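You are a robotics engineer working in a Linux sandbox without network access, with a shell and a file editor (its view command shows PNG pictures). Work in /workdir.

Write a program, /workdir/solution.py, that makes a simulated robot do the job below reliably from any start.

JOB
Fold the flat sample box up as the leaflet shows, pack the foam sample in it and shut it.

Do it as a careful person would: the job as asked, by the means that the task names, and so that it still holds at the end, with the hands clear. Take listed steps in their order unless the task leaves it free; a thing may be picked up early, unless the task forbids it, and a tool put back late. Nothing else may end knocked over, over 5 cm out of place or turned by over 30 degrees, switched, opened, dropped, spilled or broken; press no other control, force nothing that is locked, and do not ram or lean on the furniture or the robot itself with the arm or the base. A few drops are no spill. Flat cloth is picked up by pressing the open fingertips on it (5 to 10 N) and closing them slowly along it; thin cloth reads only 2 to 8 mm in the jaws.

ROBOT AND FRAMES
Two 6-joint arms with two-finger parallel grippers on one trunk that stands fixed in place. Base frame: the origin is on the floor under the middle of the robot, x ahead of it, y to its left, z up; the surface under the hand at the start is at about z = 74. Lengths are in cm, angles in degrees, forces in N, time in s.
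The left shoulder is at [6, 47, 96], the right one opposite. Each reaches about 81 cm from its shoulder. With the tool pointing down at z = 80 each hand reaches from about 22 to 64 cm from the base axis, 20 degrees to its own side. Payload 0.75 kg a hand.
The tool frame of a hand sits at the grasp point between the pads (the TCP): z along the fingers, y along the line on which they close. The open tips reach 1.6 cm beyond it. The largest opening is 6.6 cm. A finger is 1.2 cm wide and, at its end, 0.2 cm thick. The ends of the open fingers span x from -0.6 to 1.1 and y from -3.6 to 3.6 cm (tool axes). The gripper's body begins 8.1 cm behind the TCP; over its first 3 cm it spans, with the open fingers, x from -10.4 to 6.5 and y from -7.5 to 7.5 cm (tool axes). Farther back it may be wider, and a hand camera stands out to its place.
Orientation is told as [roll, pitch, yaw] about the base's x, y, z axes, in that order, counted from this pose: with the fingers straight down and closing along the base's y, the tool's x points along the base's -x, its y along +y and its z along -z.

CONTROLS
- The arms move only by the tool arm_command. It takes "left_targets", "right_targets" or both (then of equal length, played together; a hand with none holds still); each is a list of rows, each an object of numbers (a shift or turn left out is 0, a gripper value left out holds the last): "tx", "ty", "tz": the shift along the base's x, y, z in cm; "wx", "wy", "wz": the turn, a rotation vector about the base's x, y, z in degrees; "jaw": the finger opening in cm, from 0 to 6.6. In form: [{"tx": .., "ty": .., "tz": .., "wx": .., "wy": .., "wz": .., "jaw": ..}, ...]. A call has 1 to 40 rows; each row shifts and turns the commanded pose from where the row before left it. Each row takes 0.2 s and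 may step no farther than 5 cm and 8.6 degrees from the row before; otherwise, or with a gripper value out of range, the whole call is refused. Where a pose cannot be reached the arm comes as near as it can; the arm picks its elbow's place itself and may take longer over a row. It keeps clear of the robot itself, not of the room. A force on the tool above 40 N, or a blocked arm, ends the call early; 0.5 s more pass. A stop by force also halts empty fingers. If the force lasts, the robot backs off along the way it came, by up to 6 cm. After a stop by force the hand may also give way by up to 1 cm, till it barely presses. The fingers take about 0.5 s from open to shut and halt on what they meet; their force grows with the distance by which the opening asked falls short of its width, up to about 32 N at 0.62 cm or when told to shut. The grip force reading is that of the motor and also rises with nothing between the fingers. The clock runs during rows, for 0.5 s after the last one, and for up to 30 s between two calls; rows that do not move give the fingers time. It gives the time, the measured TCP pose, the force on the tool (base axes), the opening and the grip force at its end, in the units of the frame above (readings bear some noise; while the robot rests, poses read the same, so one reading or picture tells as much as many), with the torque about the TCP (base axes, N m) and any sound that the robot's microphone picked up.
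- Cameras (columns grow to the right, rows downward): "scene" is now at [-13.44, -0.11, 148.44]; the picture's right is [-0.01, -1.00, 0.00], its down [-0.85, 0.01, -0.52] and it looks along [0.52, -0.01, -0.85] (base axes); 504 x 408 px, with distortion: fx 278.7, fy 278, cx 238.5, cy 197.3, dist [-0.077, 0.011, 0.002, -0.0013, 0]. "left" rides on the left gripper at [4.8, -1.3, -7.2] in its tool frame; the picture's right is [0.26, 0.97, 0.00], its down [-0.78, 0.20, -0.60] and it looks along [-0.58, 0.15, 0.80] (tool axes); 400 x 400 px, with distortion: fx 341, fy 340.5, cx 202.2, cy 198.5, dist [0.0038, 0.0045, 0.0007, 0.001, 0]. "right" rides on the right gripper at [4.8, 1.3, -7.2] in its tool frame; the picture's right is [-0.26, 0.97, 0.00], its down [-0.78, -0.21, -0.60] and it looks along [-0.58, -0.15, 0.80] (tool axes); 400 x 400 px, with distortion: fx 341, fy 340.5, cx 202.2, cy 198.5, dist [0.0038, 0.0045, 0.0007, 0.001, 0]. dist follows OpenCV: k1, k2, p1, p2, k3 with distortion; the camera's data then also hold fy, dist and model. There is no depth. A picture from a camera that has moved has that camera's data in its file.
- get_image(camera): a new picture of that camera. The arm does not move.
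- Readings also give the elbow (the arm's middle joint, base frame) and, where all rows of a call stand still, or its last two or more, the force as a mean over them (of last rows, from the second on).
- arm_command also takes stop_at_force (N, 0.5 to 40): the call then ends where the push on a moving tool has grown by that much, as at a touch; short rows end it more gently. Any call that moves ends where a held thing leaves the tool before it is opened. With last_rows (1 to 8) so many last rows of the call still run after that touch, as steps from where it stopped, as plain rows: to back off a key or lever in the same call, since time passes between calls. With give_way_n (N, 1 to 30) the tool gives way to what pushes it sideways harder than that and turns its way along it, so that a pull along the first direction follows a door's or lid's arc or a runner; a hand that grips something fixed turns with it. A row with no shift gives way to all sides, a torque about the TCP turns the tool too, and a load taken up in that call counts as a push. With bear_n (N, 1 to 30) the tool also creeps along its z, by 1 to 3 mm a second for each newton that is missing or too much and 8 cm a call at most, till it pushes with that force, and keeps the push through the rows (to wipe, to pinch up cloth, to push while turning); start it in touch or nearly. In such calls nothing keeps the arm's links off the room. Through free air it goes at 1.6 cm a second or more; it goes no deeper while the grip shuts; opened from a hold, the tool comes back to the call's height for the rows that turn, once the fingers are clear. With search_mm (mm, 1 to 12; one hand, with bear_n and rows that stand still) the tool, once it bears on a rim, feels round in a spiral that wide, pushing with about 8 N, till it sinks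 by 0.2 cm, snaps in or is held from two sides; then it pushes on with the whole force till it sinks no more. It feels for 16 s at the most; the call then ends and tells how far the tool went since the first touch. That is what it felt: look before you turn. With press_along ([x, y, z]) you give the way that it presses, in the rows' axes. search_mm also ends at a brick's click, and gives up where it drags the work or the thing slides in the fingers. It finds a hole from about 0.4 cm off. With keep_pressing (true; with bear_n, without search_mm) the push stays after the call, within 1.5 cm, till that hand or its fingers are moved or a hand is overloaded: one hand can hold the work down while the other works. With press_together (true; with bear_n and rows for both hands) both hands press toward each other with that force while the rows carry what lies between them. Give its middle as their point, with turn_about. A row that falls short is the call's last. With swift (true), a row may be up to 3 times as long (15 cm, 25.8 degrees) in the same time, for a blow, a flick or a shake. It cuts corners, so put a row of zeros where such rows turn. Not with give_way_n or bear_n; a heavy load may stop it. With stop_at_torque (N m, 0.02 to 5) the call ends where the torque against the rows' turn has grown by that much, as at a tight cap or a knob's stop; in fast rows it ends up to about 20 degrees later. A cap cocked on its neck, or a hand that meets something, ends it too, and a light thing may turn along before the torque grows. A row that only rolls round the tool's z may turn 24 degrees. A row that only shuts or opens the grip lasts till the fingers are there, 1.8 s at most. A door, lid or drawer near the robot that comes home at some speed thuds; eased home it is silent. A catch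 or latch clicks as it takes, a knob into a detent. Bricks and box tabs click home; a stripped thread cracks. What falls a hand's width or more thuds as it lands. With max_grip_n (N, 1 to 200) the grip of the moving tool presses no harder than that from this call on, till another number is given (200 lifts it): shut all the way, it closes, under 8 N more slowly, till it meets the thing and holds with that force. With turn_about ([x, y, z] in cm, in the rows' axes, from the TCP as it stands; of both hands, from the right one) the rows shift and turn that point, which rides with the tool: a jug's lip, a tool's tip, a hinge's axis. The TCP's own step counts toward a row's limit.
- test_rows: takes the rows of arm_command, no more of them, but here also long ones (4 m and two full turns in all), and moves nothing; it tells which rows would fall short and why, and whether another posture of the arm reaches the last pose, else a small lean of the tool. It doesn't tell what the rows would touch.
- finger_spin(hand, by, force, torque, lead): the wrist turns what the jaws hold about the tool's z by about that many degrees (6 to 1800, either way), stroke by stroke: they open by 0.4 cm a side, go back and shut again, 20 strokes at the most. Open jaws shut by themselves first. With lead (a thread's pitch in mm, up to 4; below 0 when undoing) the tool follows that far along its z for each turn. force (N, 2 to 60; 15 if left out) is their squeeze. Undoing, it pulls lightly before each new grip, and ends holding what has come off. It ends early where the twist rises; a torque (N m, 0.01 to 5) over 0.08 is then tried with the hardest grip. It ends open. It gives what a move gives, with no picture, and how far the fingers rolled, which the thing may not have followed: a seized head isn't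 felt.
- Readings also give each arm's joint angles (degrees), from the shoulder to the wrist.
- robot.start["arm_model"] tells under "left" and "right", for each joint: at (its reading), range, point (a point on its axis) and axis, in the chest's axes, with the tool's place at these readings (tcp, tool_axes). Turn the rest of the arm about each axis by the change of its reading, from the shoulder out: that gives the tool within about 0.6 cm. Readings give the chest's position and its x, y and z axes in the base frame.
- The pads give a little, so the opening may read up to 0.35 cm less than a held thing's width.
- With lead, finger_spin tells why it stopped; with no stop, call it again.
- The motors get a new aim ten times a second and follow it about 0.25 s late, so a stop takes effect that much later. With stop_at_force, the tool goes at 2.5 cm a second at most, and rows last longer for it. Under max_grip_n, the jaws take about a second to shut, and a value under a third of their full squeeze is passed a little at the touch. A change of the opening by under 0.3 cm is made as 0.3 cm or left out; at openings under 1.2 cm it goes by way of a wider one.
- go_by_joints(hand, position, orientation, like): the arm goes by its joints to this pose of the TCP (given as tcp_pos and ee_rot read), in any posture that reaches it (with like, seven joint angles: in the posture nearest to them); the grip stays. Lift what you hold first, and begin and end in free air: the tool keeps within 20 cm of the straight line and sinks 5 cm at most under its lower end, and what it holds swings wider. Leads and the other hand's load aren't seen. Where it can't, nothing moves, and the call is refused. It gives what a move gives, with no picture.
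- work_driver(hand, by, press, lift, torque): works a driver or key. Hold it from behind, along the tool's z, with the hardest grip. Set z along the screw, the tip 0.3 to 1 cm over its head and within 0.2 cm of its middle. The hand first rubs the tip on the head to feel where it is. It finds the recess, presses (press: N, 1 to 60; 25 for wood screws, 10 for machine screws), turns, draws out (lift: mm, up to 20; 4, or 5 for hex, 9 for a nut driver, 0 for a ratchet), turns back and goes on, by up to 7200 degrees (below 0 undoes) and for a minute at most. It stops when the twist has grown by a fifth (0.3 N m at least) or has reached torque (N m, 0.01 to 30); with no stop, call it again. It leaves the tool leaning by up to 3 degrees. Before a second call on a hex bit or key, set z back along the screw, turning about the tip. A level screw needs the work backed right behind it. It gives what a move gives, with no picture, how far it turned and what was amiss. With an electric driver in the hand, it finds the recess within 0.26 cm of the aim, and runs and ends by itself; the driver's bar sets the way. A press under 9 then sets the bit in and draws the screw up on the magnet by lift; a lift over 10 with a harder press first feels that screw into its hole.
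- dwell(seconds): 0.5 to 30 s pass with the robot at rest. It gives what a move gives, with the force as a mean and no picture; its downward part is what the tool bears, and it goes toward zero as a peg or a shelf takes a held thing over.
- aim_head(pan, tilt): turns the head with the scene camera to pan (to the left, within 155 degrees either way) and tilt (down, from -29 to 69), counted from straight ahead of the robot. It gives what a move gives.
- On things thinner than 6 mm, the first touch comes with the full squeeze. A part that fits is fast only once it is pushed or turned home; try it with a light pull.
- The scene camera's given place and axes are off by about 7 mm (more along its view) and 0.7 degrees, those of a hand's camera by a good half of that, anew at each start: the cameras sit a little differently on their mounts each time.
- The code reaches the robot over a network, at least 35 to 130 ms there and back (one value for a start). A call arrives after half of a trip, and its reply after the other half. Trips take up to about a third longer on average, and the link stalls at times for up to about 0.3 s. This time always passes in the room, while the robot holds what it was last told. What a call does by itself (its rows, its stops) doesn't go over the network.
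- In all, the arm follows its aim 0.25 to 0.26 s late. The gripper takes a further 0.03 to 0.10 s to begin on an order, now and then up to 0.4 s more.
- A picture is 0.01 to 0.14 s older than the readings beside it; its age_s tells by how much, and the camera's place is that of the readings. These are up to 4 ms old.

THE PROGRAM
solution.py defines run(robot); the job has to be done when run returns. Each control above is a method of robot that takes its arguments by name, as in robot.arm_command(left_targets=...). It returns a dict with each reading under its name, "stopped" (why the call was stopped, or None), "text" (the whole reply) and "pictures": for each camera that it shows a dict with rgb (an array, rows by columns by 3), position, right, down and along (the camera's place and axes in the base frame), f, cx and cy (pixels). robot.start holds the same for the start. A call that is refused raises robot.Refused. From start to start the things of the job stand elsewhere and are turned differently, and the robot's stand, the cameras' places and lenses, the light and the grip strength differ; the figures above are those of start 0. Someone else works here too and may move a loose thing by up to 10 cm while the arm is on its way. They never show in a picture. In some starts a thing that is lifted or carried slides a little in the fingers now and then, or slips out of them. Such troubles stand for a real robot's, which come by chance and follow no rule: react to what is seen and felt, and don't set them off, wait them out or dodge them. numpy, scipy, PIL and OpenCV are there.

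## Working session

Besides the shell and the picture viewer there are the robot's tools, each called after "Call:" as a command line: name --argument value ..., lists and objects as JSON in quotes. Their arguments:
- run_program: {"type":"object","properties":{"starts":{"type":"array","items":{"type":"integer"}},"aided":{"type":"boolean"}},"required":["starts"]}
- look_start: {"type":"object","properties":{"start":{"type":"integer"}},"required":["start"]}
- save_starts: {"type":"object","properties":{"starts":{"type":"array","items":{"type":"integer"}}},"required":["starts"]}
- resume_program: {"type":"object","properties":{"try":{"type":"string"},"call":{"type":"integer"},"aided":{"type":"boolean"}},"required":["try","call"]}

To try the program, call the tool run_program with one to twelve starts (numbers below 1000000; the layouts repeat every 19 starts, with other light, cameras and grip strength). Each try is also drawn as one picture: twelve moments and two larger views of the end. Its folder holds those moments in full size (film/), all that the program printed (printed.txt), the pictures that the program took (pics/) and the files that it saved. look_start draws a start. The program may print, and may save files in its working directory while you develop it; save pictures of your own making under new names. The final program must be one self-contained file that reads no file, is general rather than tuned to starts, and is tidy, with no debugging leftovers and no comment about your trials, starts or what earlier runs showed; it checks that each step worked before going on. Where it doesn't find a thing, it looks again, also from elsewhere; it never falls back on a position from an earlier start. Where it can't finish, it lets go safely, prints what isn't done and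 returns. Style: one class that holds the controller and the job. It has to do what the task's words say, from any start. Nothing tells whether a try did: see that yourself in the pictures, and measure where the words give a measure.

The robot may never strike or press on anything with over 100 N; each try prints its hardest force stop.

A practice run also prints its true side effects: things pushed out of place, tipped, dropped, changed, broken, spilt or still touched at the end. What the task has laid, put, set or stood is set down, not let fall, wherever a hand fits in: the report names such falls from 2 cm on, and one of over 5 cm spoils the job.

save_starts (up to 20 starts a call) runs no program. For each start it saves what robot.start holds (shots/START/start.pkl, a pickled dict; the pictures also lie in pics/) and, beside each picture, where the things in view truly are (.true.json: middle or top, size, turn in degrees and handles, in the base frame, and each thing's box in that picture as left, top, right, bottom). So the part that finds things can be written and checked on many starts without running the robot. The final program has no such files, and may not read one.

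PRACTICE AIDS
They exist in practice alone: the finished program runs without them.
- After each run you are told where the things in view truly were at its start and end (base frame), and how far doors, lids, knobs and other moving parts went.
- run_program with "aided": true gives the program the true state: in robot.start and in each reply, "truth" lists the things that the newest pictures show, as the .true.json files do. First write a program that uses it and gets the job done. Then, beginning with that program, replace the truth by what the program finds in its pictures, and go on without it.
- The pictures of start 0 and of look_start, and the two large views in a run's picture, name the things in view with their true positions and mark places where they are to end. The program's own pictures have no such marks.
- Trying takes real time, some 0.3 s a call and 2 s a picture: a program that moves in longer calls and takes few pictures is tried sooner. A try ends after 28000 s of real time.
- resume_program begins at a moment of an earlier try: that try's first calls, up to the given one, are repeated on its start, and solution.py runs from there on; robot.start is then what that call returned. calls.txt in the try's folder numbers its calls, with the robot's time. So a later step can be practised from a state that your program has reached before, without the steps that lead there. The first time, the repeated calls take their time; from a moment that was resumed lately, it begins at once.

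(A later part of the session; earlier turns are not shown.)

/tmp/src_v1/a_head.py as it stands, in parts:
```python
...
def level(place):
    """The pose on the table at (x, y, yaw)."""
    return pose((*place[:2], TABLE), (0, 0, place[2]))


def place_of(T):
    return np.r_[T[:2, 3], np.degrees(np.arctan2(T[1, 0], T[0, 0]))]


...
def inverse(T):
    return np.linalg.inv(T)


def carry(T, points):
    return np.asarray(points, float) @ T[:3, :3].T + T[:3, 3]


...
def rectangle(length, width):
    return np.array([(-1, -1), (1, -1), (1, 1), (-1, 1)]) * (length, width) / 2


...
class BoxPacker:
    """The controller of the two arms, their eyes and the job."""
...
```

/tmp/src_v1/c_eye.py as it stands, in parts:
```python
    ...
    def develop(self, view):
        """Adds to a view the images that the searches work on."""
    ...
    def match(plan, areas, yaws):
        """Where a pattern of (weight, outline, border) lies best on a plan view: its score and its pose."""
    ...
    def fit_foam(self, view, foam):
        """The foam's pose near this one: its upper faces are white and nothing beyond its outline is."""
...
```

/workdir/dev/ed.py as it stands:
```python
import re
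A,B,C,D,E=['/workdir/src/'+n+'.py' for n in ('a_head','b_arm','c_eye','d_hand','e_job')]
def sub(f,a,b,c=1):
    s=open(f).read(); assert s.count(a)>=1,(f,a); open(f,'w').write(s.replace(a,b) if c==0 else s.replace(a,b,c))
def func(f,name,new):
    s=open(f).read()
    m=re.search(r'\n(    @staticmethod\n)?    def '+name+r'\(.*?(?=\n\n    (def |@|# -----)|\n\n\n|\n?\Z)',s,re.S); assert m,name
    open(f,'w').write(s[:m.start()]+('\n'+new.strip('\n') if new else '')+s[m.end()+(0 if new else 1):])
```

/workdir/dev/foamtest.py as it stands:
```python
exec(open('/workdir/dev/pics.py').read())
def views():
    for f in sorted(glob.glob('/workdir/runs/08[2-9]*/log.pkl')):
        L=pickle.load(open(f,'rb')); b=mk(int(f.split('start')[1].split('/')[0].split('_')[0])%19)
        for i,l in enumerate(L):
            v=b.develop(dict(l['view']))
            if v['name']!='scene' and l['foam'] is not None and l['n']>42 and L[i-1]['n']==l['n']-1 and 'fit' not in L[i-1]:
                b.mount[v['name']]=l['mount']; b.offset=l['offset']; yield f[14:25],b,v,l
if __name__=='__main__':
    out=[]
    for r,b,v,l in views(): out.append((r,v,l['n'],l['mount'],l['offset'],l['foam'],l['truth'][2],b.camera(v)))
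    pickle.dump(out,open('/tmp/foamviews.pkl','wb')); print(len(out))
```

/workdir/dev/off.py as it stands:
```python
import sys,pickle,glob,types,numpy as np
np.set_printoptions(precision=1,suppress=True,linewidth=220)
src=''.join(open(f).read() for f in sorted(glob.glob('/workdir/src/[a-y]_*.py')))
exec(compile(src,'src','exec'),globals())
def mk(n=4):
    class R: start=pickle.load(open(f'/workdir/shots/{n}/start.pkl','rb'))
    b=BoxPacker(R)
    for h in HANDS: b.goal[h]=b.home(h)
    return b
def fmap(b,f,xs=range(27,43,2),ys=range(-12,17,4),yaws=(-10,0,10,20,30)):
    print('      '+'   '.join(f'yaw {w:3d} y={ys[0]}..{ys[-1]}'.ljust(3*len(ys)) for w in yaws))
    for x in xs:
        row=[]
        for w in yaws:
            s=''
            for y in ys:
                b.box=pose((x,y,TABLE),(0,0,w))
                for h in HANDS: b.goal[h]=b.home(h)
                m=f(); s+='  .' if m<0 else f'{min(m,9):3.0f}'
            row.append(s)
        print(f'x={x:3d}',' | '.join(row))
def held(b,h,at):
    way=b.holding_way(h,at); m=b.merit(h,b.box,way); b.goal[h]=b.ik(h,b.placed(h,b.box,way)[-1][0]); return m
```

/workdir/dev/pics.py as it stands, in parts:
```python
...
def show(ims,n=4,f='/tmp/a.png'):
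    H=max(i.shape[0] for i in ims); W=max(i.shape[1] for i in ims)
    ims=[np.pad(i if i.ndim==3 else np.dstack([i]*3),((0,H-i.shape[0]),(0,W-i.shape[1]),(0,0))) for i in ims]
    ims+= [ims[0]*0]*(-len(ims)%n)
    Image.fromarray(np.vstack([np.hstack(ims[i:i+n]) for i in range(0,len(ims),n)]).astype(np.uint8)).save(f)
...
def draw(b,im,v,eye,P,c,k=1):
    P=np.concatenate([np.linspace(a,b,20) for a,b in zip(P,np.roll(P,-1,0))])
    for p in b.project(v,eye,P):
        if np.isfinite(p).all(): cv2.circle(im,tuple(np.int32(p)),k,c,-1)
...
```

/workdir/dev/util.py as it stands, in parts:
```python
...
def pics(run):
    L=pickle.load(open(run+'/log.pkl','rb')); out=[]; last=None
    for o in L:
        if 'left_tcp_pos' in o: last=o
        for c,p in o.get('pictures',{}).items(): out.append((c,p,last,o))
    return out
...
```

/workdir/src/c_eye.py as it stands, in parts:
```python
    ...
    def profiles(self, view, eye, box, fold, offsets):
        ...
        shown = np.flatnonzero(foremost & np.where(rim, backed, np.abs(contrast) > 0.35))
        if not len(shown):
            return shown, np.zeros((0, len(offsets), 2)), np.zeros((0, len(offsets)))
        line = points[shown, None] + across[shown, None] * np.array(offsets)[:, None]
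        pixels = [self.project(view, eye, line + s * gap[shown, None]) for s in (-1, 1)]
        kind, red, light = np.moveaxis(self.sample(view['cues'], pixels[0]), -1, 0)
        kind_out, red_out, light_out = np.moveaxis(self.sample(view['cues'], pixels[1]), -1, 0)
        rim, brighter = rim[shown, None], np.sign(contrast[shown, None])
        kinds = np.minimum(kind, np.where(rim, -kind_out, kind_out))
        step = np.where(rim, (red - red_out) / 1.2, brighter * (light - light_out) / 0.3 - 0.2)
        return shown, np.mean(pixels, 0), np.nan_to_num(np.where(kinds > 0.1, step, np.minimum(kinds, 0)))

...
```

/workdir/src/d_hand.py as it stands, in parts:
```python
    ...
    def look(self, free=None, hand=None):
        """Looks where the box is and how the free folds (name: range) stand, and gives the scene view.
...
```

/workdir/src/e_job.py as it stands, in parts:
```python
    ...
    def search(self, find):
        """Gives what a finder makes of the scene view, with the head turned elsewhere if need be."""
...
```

```bash
cd /workdir && cat dev/track.py dev/pics.py; ls -d runs/08[0-9]*/log.pkl | wc -l; sed -n '/== prepare_lid/,$p' runs/089_start211/out.txt | cut -c1-170 | head -70; nproc
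```

```text
import sys; sys.path.insert(0,'/workdir/dev')
from util import *; from kin import *
for run in sys.argv[1:]:
  L=pickle.load(open(f'/workdir/runs/{run}/log.pkl','rb'))
  for h in ('left','right'):
    K=Kin(L[0],h); qp=None; D=[]; s=np.zeros(6)
    for o in L[:-1]:
        if 'clock' not in o: continue
        q=joints(o,h); qc,e=K.ik(o['P'][h],o['R'][h],q); qm,_=K.ik(np.array(o[h+'_tcp_pos']),rpy(o[h+'_ee_rot']),q)
        if qp is not None and abs(qc-qp).max()>1e-3:
            x,R,J,P=K.fk(qm,True); A=J[3:].T
            g=lambda p:np.einsum('ij,ij->i',np.cross(A,p-P),np.tile([0,0,-1.],(6,1)))/100
            com=x+R@[-2,0,-11]
            gw=g(com); gm=g(P[4])*[1,1,1,0,0,0]
            D.append(np.r_[np.degrees(qc-qp),np.degrees(qm-qc),np.degrees(qm),gw,gm,o['tag']=='big'])
        qp=qc
    D=np.array(D); print(run,h,len(D))
    for j in range(6):
        mv,e,q,gw,gm=D[:,j],D[:,6+j],D[:,12+j],D[:,18+j],D[:,24+j]; m=abs(mv)>2.5
        s=np.sign(mv); out=''
        for name,X in (('c,s',np.c_[1+0*s,s]),('+q,g',np.c_[1+0*s,s,q/57.3,gw]),('+s|g|',np.c_[1+0*s,s,q/57.3,gw,s*abs(gw)])):
            b=np.linalg.lstsq(X[m],e[m],rcond=None)[0]; out+=f' | {name} {b} {np.std(e[m]-X[m]@b):.2f}'
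        print(' ',j,m.sum(),out)
exec(open('/workdir/dev/off.py').read())
import json,os
from PIL import Image
def allviews(cams=('scene',)):
    out=[]
    for n in list(range(19))+list(range(100,140)):
        b=mk(n)
        for c in cams:
            v=dict(b.robot.start['pictures'][c],name=c)
            if c in HANDS: v['q']=b.q[c].copy(); v['jaw']=OPEN
            T={}
            for cc in ('scene','left','right'):
                T.update({t['name'].replace('flat sample box ',''):t for t in json.load(open(f'/workdir/shots/{n}/pics/000_{cc}.true.json'))['things']})
            out.append((n,b,v,T))
    return out
def homeviews():
    out=[]
    for f in sorted(glob.glob('/workdir/runs/060*/log.pkl')):
        l=pickle.load(open(f,'rb'))[0]; n=int(f[-10:-8]); b=mk(n%19)
        T={t['name'].replace('flat sample box ',''):t for cc in ('scene','left','right') for t in json.load(open(f'/workdir/shots/{n%19}/pics/000_{cc}.true.json'))['things']}
        out.append((n,b,l['view'],T))
    return out
def tbox(T): t=T['flat sample box']; return pose((*t['centre'][:2],TABLE),(0,0,t['yaw']))
def show(ims,n=4,f='/tmp/a.png'):
    H=max(i.shape[0] for i in ims); W=max(i.shape[1] for i in ims)
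    ims=[np.pad(i if i.ndim==3 else np.dstack([i]*3),((0,H-i.shape[0]),(0,W-i.shape[1]),(0,0))) for i in ims]
    ims+= [ims[0]*0]*(-len(ims)%n)
    Image.fromarray(np.vstack([np.hstack(ims[i:i+n]) for i in range(0,len(ims),n)]).astype(np.uint8)).save(f)
LAY={}
for f in glob.glob('/workdir/shots/*/pics/*.true.json'):
    LAY.setdefault(int(f.split('/')[3])%19,{}).update({t['name']:t for t in json.load(open(f))['things']})
for f in glob.glob('/workdir/runs/060*/log.pkl'):
    LAY[int(f[-10:-8])%19].update(pickle.load(open(f,'rb'))[0]['T'])
def truths(n):
    T=LAY[n%19]; L=T.get('leaflet for the sample box'); f=T['foam sample']
    return tbox(T), L and level((*L['centre'][:2],L['yaw']+90))@pose((-9.65,0,0)), level((*f['centre'][:2],f['yaw']))
pl=lambda T:np.r_[T[:2,3],turn_of(T)[2]] if T is not None else np.full(3,np.nan)
def dpl(A,B):
    d=pl(A)-pl(B); d[2]=(d[2]+180)%360-180; return d
def draw(b,im,v,eye,P,c,k=1):
    P=np.concatenate([np.linspace(a,b,20) for a,b in zip(P,np.roll(P,-1,0))])
    for p in b.project(v,eye,P):
        if np.isfinite(p).all(): cv2.circle(im,tuple(np.int32(p)),k,c,-1)
def overlay(b,v,eye,box,fold,k=5,spread=.35,raw=False):
    P=b.edge_points(box,fold)[0]; px=b.project(v,eye,P); w=np.zeros(len(P)); i,_,lk=b.profiles(v,eye,box,fold,(-spread,0,spread)); w[i]=lk.max(1)
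    lo=np.maximum(np.nanmin(px,0)-10,0).astype(int); hi=(np.nanmax(px,0)+10).astype(int)
    im=cv2.resize(v['rgb'][lo[1]:hi[1],lo[0]:hi[0]],None,fx=k,fy=k,interpolation=cv2.INTER_CUBIC)
    if not raw:
      for p,e in zip(px,w):
        if e!=0 and np.isfinite(p).all(): cv2.circle(im,tuple(np.int32((p-lo+.5)*k)),1 if k<5 else 2,(0,0,255) if e>.15 else (255,0,0) if e<-.15 else (255,255,0),-1)
    return im
40
== prepare_lid call 570 t=1214 cpu=107
 #571 look 362/0 [39.2 -4.7 37.4] err[-0.7 -0.2 -0.2] back=4 lid=-5(0) fw=0(1) nw=-0
 drag to [35.   2.5 -1. ]
 #573 look 357/11 [39.2 -4.7 37.3] err[-0.7 -0.2 -0.4]
 #580 look 393/0 [34.9  2.3 -0.7] err[-0.6 -0.3 -0.1] back=5(-0) lid=-5(0) fw=1(1) nw=4(1)
 arranged lid 3s
 #581 look 396/0 [34.9  2.2 -0.8] err[-0.6 -0.4 -0.1] fbe=84(87) nbe=89(88)
 #583 look 342/1 [34.9  2.2 -0.6] err[-0.6 -0.4 -0. ]
 #604 look 280/41 [35.   2.1 -1.4] err[-0.6 -0.4 -0.7] back=22(22) lid=32(33) fw=-1(1) nw=-1(1)
 #604 look 280/41 [35.   2.1 -1.4] err[-0.6 -0.4 -0.6] back=23(22) lid=31(33) fw=22(1) nw=-1(1)
 #604 look 246/69 [35.   2.1 -1.2] err[-0.6 -0.4 -0.4] back=27(22) lid=22(33) fw=44(1) nw=30(1)
 #604 look 327/54 [35.   2.1 -1.4] err[-0.6 -0.4 -0.6] back=19(22) lid=35(33) fw=81(1) nw=3(1)
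 #604 look 338/47 [35.   2.1 -1.5] err[-0.6 -0.4 -0.7] back=19(22) lid=35(33) fw=99(1) nw=4(1)
 #615 look 327/39 [35.   2.2 -1.3] err[-0.6 -0.4 -0.7] back=21(19) lid=28(30) fw=105(1) nw=93(91)
 #622 look 355/45 [35.   2.2 -1.6] err[-0.6 -0.4 -0.8] back=7(10) lid=27(24) flap=63(66) fw=93(0) nw=93(91)
 #622 look 258/64 [35.   2.2 -1.3] err[-0.6 -0.4 -0.6] back=20(10) lid=42(24) flap=-13(66) fw=22(0) nw=30(91)
 #622 look 296/58 [35.   2.2 -1.4] err[-0.6 -0.4 -0.6] back=16(10) lid=36(24) flap=28(66) fw=44(0) nw=43(91)
 #622 look 357/29 [35.   2.3 -1.5] err[-0.6 -0.4 -0.7] back=6(10) lid=28(24) flap=62(66) fw=80(0) nw=93(91)
 #636 look 325/72 [34.8  2.3 -1.1] err[-0.6 -0.3 -0.5] back=12(12) lid=30(30) flap=11(14) fw=73(0) nw=93(91)
 #636 look 280/46 [34.8  2.2 -1.1] err[-0.6 -0.4 -0.5] back=17(12) lid=29(30) flap=-27(14) fw=22(0) nw=51(91)
 #636 look 275/55 [34.9  2.3 -0.7] err[-0.5 -0.4 -0.1] back=13(12) lid=28(30) flap=12(14) fw=6(0) nw=44(91)
 #636 look 322/77 [34.8  2.3 -1. ] err[-0.6 -0.3 -0.4] back=15(12) lid=26(30) flap=17(14) fw=66(0) nw=93(91)
 #636 look 296/101 [34.8  2.3 -1.1] err[-0.6 -0.3 -0.5] back=12(12) lid=30(30) flap=85(14) fw=100(0) nw=93(91)
  LET GO <run_path>.Stuck: the back wall does not come up
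== prepare_lid2 call 639 t=1415 cpu=130
 #640 look 412/32 [34.8  2.2 -1.4] err[-0.6 -0.4 -0.7] back=12(12) lid=29(30) flap=11(14) fw=93(0) nw=93(91)
 arranged lid 0s
 #641 look 413/31 [34.8  2.2 -1.4] err[-0.6 -0.4 -0.8] fbe=83(88) fw=93(0) nbe=89(88)
 #643 look 350/31 [34.8  2.2 -1.4] err[-0.6 -0.4 -0.7] fw=93(0)
 #653 look 364/34 [35.1  2.2 -1.6] err[-0.4 -0.4 -0.7] back=10(13) lid=27(23) flap=63(67) fw=94(0) nw=93(91)
 #657 look 469/31 [35.   2.1 -1.8] err[-0.6 -0.4 -0.5] back=9(12) lid=26(24) flap=63(67) fw=103(0) nw=93(91)
== pack_foam call 657 t=1459 cpu=135
 #658 look 468/33 [35.   2.1 -1.9] err[-0.6 -0.4 -0.6] back=9(12) lid=27(24) fw=103(0)
 arranged 20 0s
 carry foam [ 29.6 -34.7 179.6]
 #676 look 468/32 [35.   2.1 -1.9] err[-0.6 -0.4 -0.6] back=9(12) lid=27(24) fw=103(0)
  to [35.   3.  -2.6]
== shut_lid call 676 t=1495 cpu=137
 #677 look 469/33 [35.   2.1 -1.9] err[-0.6 -0.4 -0.6] back=9(12) lid=27(24) flap=63(67) fw=103(0)
 arranged shut 0s
 #679 look 457/41 [35.   2.1 -1.8] err[-0.6 -0.4 -0.6] fw=103(0)
 #686 look 348/43 [35.3  1.4 -2.9] err[-0.4 -0.4 -0.5] back=73 lid=43(39) flap=71(67) fw=103(0)
 #686 look 194/53 [35.2  1.3 -3.4] err[-0.5 -0.5 -0.9] back=72 lid=30(39) flap=22(67) fw=103(0)
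 #686 look 349/42 [35.3  1.4 -2.9] err[-0.4 -0.5 -0.5] back=72 lid=44(39) flap=58(67) fw=103(0)
 #686 look 347/42 [35.3  1.4 -2.9] err[-0.4 -0.5 -0.5] back=72 lid=44(39) flap=71(67) fw=103(0)
 #686 look 347/41 [35.3  1.4 -2.9] err[-0.4 -0.4 -0.5] back=72 lid=44(39) flap=73(67) fw=103(0)
 #688 look 180/49 [35.3  1.5 -2.9] err[-0.4 -0.3 -0.5] back=87 lid=69(64) flap=55(67) fw=103(0)
 #688 look 136/132 [ 37.1  -1.9 -51. ] err[  1.4  -3.7 -48.6] back=69 lid=70(64) flap=32(67) fw=103(0)
 #688 look 111/164 [ 34.5   1.5 -51.1] err[ -1.2  -0.4 -48.7] back=60 lid=40(64) flap=44(67) fw=103(0)
 #688 look 137/130 [35.2 -0.8 -4.8] err[-0.5 -2.7 -2.3] back=85 lid=67(64) flap=86(67) fw=103(0)
 #688 look 178/49 [35.3  1.5 -3.1] err[-0.4 -0.4 -0.7] back=87 lid=69(64) flap=56(67) fw=103(0)
 #698 look 199/24 [35.1  0.3 -4.1] err[-0.4 -0.4 -0.2] back=85 lid=88(84) flap=92 fw=103(-1)
 #698 look 116/174 [ 37.1   0.5 -41.2] err[  1.7  -0.2 -37.3] back=53 lid=42(84) flap=22 fw=103(-1)
 #698 look 61/135 [ 37.5  -3.4 -35.9] err[  2.1  -4.  -32. ] back=84 lid=72(84) flap=42 fw=103(-1)
 #698 look 215/41 [35.1  0.2 -4.3] err[-0.4 -0.4 -0.4] back=84 lid=88(84) flap=77 fw=103(-1)
 #698 look 200/24 [35.1  0.3 -4.1] err[-0.4 -0.4 -0.2] back=85 lid=88(84) flap=99 fw=103(-1)
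 #705 look 252/32 [35.  -0.7 -4.1] back=84 lid=90 flap=75
 #705 look 86/191 [ 38.4  -1.8 -52. ] back=18 lid=19 flap=22
 #705 look 156/63 [35.  -0.4 -4.1] back=87 lid=86 flap=46
 #705 look 253/30 [35.  -0.6 -4.1] back=84 lid=90 flap=70
  LET GO <run_path>.Stuck: the lid does not stay shut
== shut_lid2 call 705 t=1578 cpu=152
 #706 look 251/33 [35.  -0.6 -4.1] back=84 lid=90 flap=70
 #706 look 184/46 [34.9 -0.7 -4.7] back=86 lid=27 flap=16
 #706 look 184/40 [35.  -0.7 -4.4] back=84 lid=51 flap=44
 #706 look 252/34 [35.  -0.6 -4.1] back=84 lid=90 flap=72
 #706 look 252/33 [35.  -0.6 -4.1] back=84 lid=90 flap=75
 arranged press 0s
 #712 look 250/33 [35.  -0.7 -3.9] back=84 lid=90 flap=73
 #712 look 178/51 [35.  -0.7 -4.5] back=88 lid=26 flap=22
2
```

```bash
cd /workdir && cat dev/off.py | head -30; cat > dev/lidtest.py <<'E'
import sys,glob,pickle,numpy as np,os
src=open(sys.argv[1]).read(); exec(src)
part=int(sys.argv[2]); out=[]
fs=[f for f in sorted(glob.glob('/workdir/runs/08[3-9]*/log.pkl'))][part::2]
for f in fs:
    d=os.path.dirname(f)
    ck=glob.glob(d+'/ck_prepare_lid.pkl')
    if not ck: continue
    L=pickle.load(open(f,'rb')); b=BoxPacker.__new__(BoxPacker); b.__dict__.update(pickle.load(open(ck[0],'rb')))
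    for l in L:
        if 'free' not in l or l['view']['name']!='scene' or not l['truth'] or not ({'far wing','back'}&set(l['free'])): continue
        b.box,b.fold=l['box'],dict(l['fold']); b.mount['scene']=l['mount']
        v=b.develop(dict(l['view'])); b.snap=lambda c:v
        try: b.look(l['free']); ok=True
        except Stuck: ok=False
        TN={'back':'back wall','lid':'lid','flap':'lid flap','far wing':'right lid wing','near wing':'left lid wing'}
        out.append((d[14:],l['n'],ok,{k:(b.fold[k],l['truth'][1][k]) for k in l['free'] if TN.get(k) in l['fresh']}))
pickle.dump(out,open(sys.argv[1]+f'.{part}.pkl','wb'))
E
cat src/*.py > /tmp/A.py; python3 - <<'E'
s=open('/tmp/A.py').read()
a="""        kinds = np.minimum(kind, np.where(rim, -kind_out, kind_out))
"""
b="""        paper = (kind_out < 0.45) & (light_out > light)
        kinds = np.minimum(kind, np.where(rim, np.maximum(-kind_out, paper - 0.99 * ~paper), kind_out))
"""
assert a in s
open('/tmp/B.py','w').write(s.replace(a,b))
E
export OMP_NUM_THREADS=1 OPENBLAS_NUM_THREADS=1
time (python3 dev/lidtest.py /tmp/A.py 0 & python3 dev/lidtest.py /tmp/A.py 1; wait)
```

```text
import sys,pickle,glob,types,numpy as np
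np.set_printoptions(precision=1,suppress=True,linewidth=220)
src=''.join(open(f).read() for f in sorted(glob.glob('/workdir/src/[a-y]_*.py')))
exec(compile(src,'src','exec'),globals())
def mk(n=4):
    class R: start=pickle.load(open(f'/workdir/shots/{n}/start.pkl','rb'))
    b=BoxPacker(R)
    for h in HANDS: b.goal[h]=b.home(h)
    return b
def fmap(b,f,xs=range(27,43,2),ys=range(-12,17,4),yaws=(-10,0,10,20,30)):
    print('      '+'   '.join(f'yaw {w:3d} y={ys[0]}..{ys[-1]}'.ljust(3*len(ys)) for w in yaws))
    for x in xs:
        row=[]
        for w in yaws:
            s=''
            for y in ys:
                b.box=pose((x,y,TABLE),(0,0,w))
                for h in HANDS: b.goal[h]=b.home(h)
                m=f(); s+='  .' if m<0 else f'{min(m,9):3.0f}'
            row.append(s)
        print(f'x={x:3d}',' | '.join(row))
def held(b,h,at):
    way=b.holding_way(h,at); m=b.merit(h,b.box,way); b.goal[h]=b.ik(h,b.placed(h,b.box,way)[-1][0]); return m
real	5m34.163s
user	10m53.512s
sys	0m1.669s
```

```bash
cd /workdir && export OMP_NUM_THREADS=1 OPENBLAS_NUM_THREADS=1; (python3 dev/lidtest.py /tmp/B.py 0 & python3 dev/lidtest.py /tmp/B.py 1; wait); cat > dev/lidcmp.py <<'E'
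import sys,pickle,numpy as np
R={v:sum((pickle.load(open(f'/tmp/{v}.py.{p}.pkl','rb')) for p in (0,1)),[]) for v in sys.argv[1:]}
for v,r in R.items():
    print(v,len(r),'failed',sum(not x[2] for x in r))
    for k in ('back','lid','flap','far wing','near wing'):
        e=np.array([x[3][k][0]-x[3][k][1] for x in r if k in x[3] and x[2]])
        print('  ',k,len(e),'median %.1f  mad %.1f  >10: %d  >20: %d'%(np.median(e),np.median(abs(e-np.median(e))),(abs(e)>10).sum(),(abs(e)>20).sum()))
for xs in zip(*R.values()):
    bad=[{k:(round(a),round(t)) for k,(a,t) in x[3].items() if abs(a-t)>15} for x in xs]
    if any(bad): print(xs[0][:2],*bad)
E
python3 dev/lidcmp.py A B
```

```text
A 497 failed 7
   back 439 median -0.2  mad 3.1  >10: 1  >20: 1
   lid 463 median 0.2  mad 3.6  >10: 6  >20: 2
   flap 363 median -1.2  mad 2.5  >10: 28  >20: 9
   far wing 253 median -1.1  mad 1.0  >10: 9  >20: 9
   near wing 249 median 0.1  mad 2.3  >10: 4  >20: 1
B 497 failed 7
   back 439 median -0.0  mad 2.9  >10: 1  >20: 1
   lid 463 median -0.1  mad 3.4  >10: 6  >20: 2
   flap 363 median -1.1  mad 2.3  >10: 33  >20: 9
   far wing 253 median -0.8  mad 0.7  >10: 4  >20: 3
   near wing 249 median 0.3  mad 2.2  >10: 4  >20: 1
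('085_start38', 436) {'flap': (-24, -3)} {'flap': (-23, -3)}
('085_start38', 506) {'flap': (47, 65)} {}
('085_start38', 525) {'flap': (65, 86)} {'flap': (65, 86)}
('085_start42', 456) {'lid': (60, 22)} {'lid': (60, 22)}
('085_start42', 457) {'lid': (90, 20), 'flap': (20, 61)} {'lid': (90, 20), 'flap': (20, 61)}
('085_start42', 463) {'back': (90, 48), 'lid': (60, 23)} {'back': (90, 48), 'lid': (60, 23)}
('085_start42', 465) {'back': (90, 48), 'lid': (60, 23)} {'back': (90, 48), 'lid': (60, 23)}
('085_start42', 467) {'back': (90, 48), 'lid': (60, 23)} {'back': (90, 48), 'lid': (60, 23)}
('085_start47', 371) {'flap': (-23, -3)} {'flap': (-23, -3)}
('085_start47', 382) {'far wing': (50, 89), 'near wing': (26, 88)} {'far wing': (37, 89), 'near wing': (28, 88)}
('086_start40', 334) {'far wing': (22, 0)} {}
('086_start40', 338) {} {'far wing': (20, 0)}
('086_start40', 374) {'flap': (-23, -3)} {'flap': (-22, -3)}
('086_start43', 485) {'lid': (59, 32), 'flap': (72, 18)} {'lid': (59, 32), 'flap': (72, 18)}
('086_start43', 495) {'back': (102, 44), 'lid': (76, 34)} {'back': (103, 44), 'lid': (75, 34)}
('086_start49', 389) {'flap': (66, 86)} {'flap': (66, 86)}
('086_start60', 550) {'flap': (-19, -4)} {'flap': (-20, -4)}
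('086_start60', 627) {'flap': (68, 86)} {'flap': (68, 86)}
('089_start207', 587) {'flap': (106, -3)} {'far wing': (14, 89), 'flap': (-30, -3)}
('089_start57', 567) {} {'flap': (47, 64)}
('089_start57', 569) {'back': (90, 57), 'lid': (60, 45)} {'back': (90, 57), 'lid': (60, 45)}
('089_start57', 570) {'back': (80, 57), 'lid': (74, 45), 'flap': (99, 67)} {'back': (80, 57), 'lid': (74, 45), 'flap': (99, 67)}
('089_start57', 597) {'flap': (76, 92)} {}
('084_start41', 623) {'flap': (67, 87)} {'flap': (67, 87)}
('085_start48', 327) {} {'flap': (86, 66)}
('086_start46', 456) {'flap': (90, 66)} {'flap': (90, 66)}
('086_start55', 328) {'flap': (-22, -4)} {}
('086_start58', 327) {'flap': (89, 67)} {'flap': (90, 67)}
('086_start58', 331) {'flap': (87, 67)} {'flap': (87, 67)}
('086_start58', 379) {'flap': (87, 67)} {'flap': (87, 67)}
('086_start58', 410) {'flap': (66, 86)} {'flap': (66, 86)}
('086_start69', 388) {} {'near wing': (-2, 14)}
('089_start211', 615) {'far wing': (106, 1)} {'far wing': (76, 1)}
('089_start211', 622) {'far wing': (80, 0)} {}
('089_start211', 636) {'far wing': (73, 0)} {}
('089_start211', 640) {'far wing': (93, 0)} {}
('089_start211', 653) {'far wing': (94, 0)} {}
('089_start211', 657) {'far wing': (103, 0)} {}
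('089_start62', 630) {} {'flap': (85, 66)}
('089_start79', 641) {'far wing': (23, 0)} {}
('089_start79', 763) {} {'flap': (70, 86)}
```

```bash
cd /workdir && python3 - <<'E'
import glob,re
out=[]
for f in sorted(glob.glob('runs/08[3-9]*/trace.txt')):
    L=open(f).read().split('\n')
    for i,l in enumerate(L[:-2]):
        m=re.match(r'#(\d+) reach\S* ([lr]):\[(.*?)\] miss\[(.*?)\] j([\d.]+)',l); n=re.match(r'#(\d+) reach\S* ([lr]):\[(.*?)\] miss\[(.*?)\] j([\d.]+)',L[i+1]); o=re.search(r'j([\d.]+)',L[i+2])
        if m and n and float(m[5])>6.4 and float(n[5])<6.4: out.append((float(m[4].split()[2]),float(o[1]),f[5:-10],m[1]))
out.sort(); print(len(out)); print(out[:16]); print(sorted(out,key=lambda x:x[1])[:10])
E
export OMP_NUM_THREADS=1; python3 dev/foamtest.py
```

```text
85
[(-2.1, 1.08, '089_start65', '808'), (-1.4, 2.77, '089_start65', '856'), (-1.4, 3.28, '089_start65', '835'), (-1.1, 2.51, '089_start62', '268'), (-0.6, 4.0, '089_start79', '720'), (-0.5, 4.35, '089_start65', '50'), (-0.4, 4.0, '085_start44', '209'), (-0.4, 4.3, '086_start58', '348'), (-0.4, 4.32, '085_start48', '340'), (-0.4, 4.37, '089_start211', '284'), (-0.3, 3.71, '086_start43', '51'), (-0.3, 4.12, '086_start52', '385'), (-0.3, 4.19, '086_start69', '102'), (-0.3, 4.36, '089_start62', '332'), (-0.2, 4.0, '084_start39', '401'), (-0.2, 4.08, '086_start60', '47')]
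[(-2.1, 1.08, '089_start65', '808'), (-1.1, 2.51, '089_start62', '268'), (-1.4, 2.77, '089_start65', '856'), (-1.4, 3.28, '089_start65', '835'), (-0.3, 3.71, '086_start43', '51'), (0.0, 3.89, '086_start40', '77'), (0.0, 3.89, '089_start57', '524'), (-0.1, 3.94, '086_start52', '48'), (-0.1, 3.98, '084_start43', '51'), (-0.6, 4.0, '089_start79', '720')]
98
```

```bash
cd /workdir && cat > /tmp/e.py <<'E'
exec(open('/workdir/dev/ed.py').read())
sub(C,"""        kinds = np.minimum(kind, np.where(rim, -kind_out, kind_out))
""","""        paper = (kind_out < 0.45) & (light_out > light)
        kinds = np.minimum(kind, np.where(rim, np.where(paper, 1, -kind_out), kind_out))
""")
E
python3 /tmp/e.py; cat > dev/foamfit.py <<'E'
exec(open('/workdir/dev/pics.py').read())
V=pickle.load(open('/tmp/foamviews.pkl','rb')); b=mk(4); ims=[]; E=[]
for r,v,n,mount,offset,foam,true,eye in V:
    ck=glob.glob(f'/workdir/runs/{r}*/ck_raise_sides.pkl')
    d=sorted(ck,key=len)
    b.table=pickle.load(open(d[0],'rb'))['table'] if d else level((45,0,0))
    b.mount[v['name']]=mount; b.offset=offset
    f=b.fit_foam(v,foam); e=np.full(3,np.nan) if f is None else place_of(inverse(true)@f); e[2]=(e[2]+90)%180-90
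    E.append(e)
    if not abs(e[1])<0.45 or not abs(e[2])<3.5 or (r,n) in(('089_start62',263),):
        print(r,n,e,place_of(true))
        im=v['rgb'].copy()
        for T,c in((f,(255,0,0)),(true,(0,0,255))):
            if T is not None: draw(b,im,v,eye,carry(T,np.c_[rectangle(11,5.6),[2]*4]),c)
        ims.append(im)
E=np.array(E); print(np.nanmean(E,0),np.round(np.nanstd(E,0),2).tolist(),len(E)); show(ims[:12])
E
python3 dev/foamfit.py
```

```text
082_start12 45 [-0.2  0.7  0.7] [ 33.2 -11.8 -87. ]
082_start12 112 [-0.2  0.7  0.4] [ 55.3 -26.3 -90. ]
083_start31 44 [-0.1  0.8  0.7] [ 33.2 -11.8 -87. ]
083_start31 103 [-0.2  0.8 -0.6] [ 55.  -23.1 -89. ]
084_start39 45 [-0.8  0.6  1. ] [ 46. -14. -79.]
084_start39 396 [-0.3  0.5  0.2] [ 58.6 -26.8 -91. ]
084_start50 44 [-0.2  0.8  0.7] [ 33.2 -11.8 -87. ]
084_start50 115 [-0.1  0.7  0. ] [ 55.2 -23.6 -90. ]
085_start40 81 [-0.7 -0.5 -0.8] [ 43.5 -16.6 -27. ]
085_start42 71 [-0.9  0.6 -0.9] [ 36.8 -24.4  47. ]
085_start42 423 [ 0.4  0.8 -1.1] [ 35.9 -40.9 135. ]
085_start44 510 [ 0.7  0.5 -0.4] [  29.7  -35.  -180. ]
085_start45 332 [-0.6 -0.7  0.2] [ 58.7 -26.7 179. ]
085_start48 335 [-0.7 -0.6  1.1] [  59.8  -26.8 -180. ]
086_start40 74 [-0.6 -0.5 -0.8] [ 43.5 -16.6 -27. ]
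086_start42 78 [-0.9  0.5 -0.9] [ 36.8 -24.4  47. ]
086_start46 271 [0.3 0.3 4.7] [ 59.1 -26.2 134. ]
086_start55 346 [ 0.2 -0.6  0.6] [ 31.9 -38.5 134. ]
086_start56 82 [nan nan nan] [ 54.4 -20.4 104. ]
086_start58 335 [nan nan nan] [ 57.3 -22.3 -90. ]
086_start58 361 [-0.1  0.5  2.2] [ 55.6 -20.7 -90. ]
086_start69 44 [-0.2  0.7  0.4] [ 33.2 -11.8 -87. ]
086_start69 97 [ 0.1  0.8 -0.4] [ 55.2 -23.4 -90. ]
089_start21 114 [-0.6 -0.5 -0.8] [ 43.5 -16.6 -27. ]
089_start62 263 [-0.2 -0.6 -2.6] [59.6 -5.8 45. ]
089_start65 803 [ -0.8   2.  -41. ] [ 62.1 -35.4 134. ]
089_start65 828 [nan nan nan] [ 61.3 -35.4 134. ]
089_start65 851 [ -0.8   1.7 -14. ] [ 59.8 -35.7 134. ]
[-0.2  0.1 -0.8] [0.49, 0.45, 4.47] 98
```

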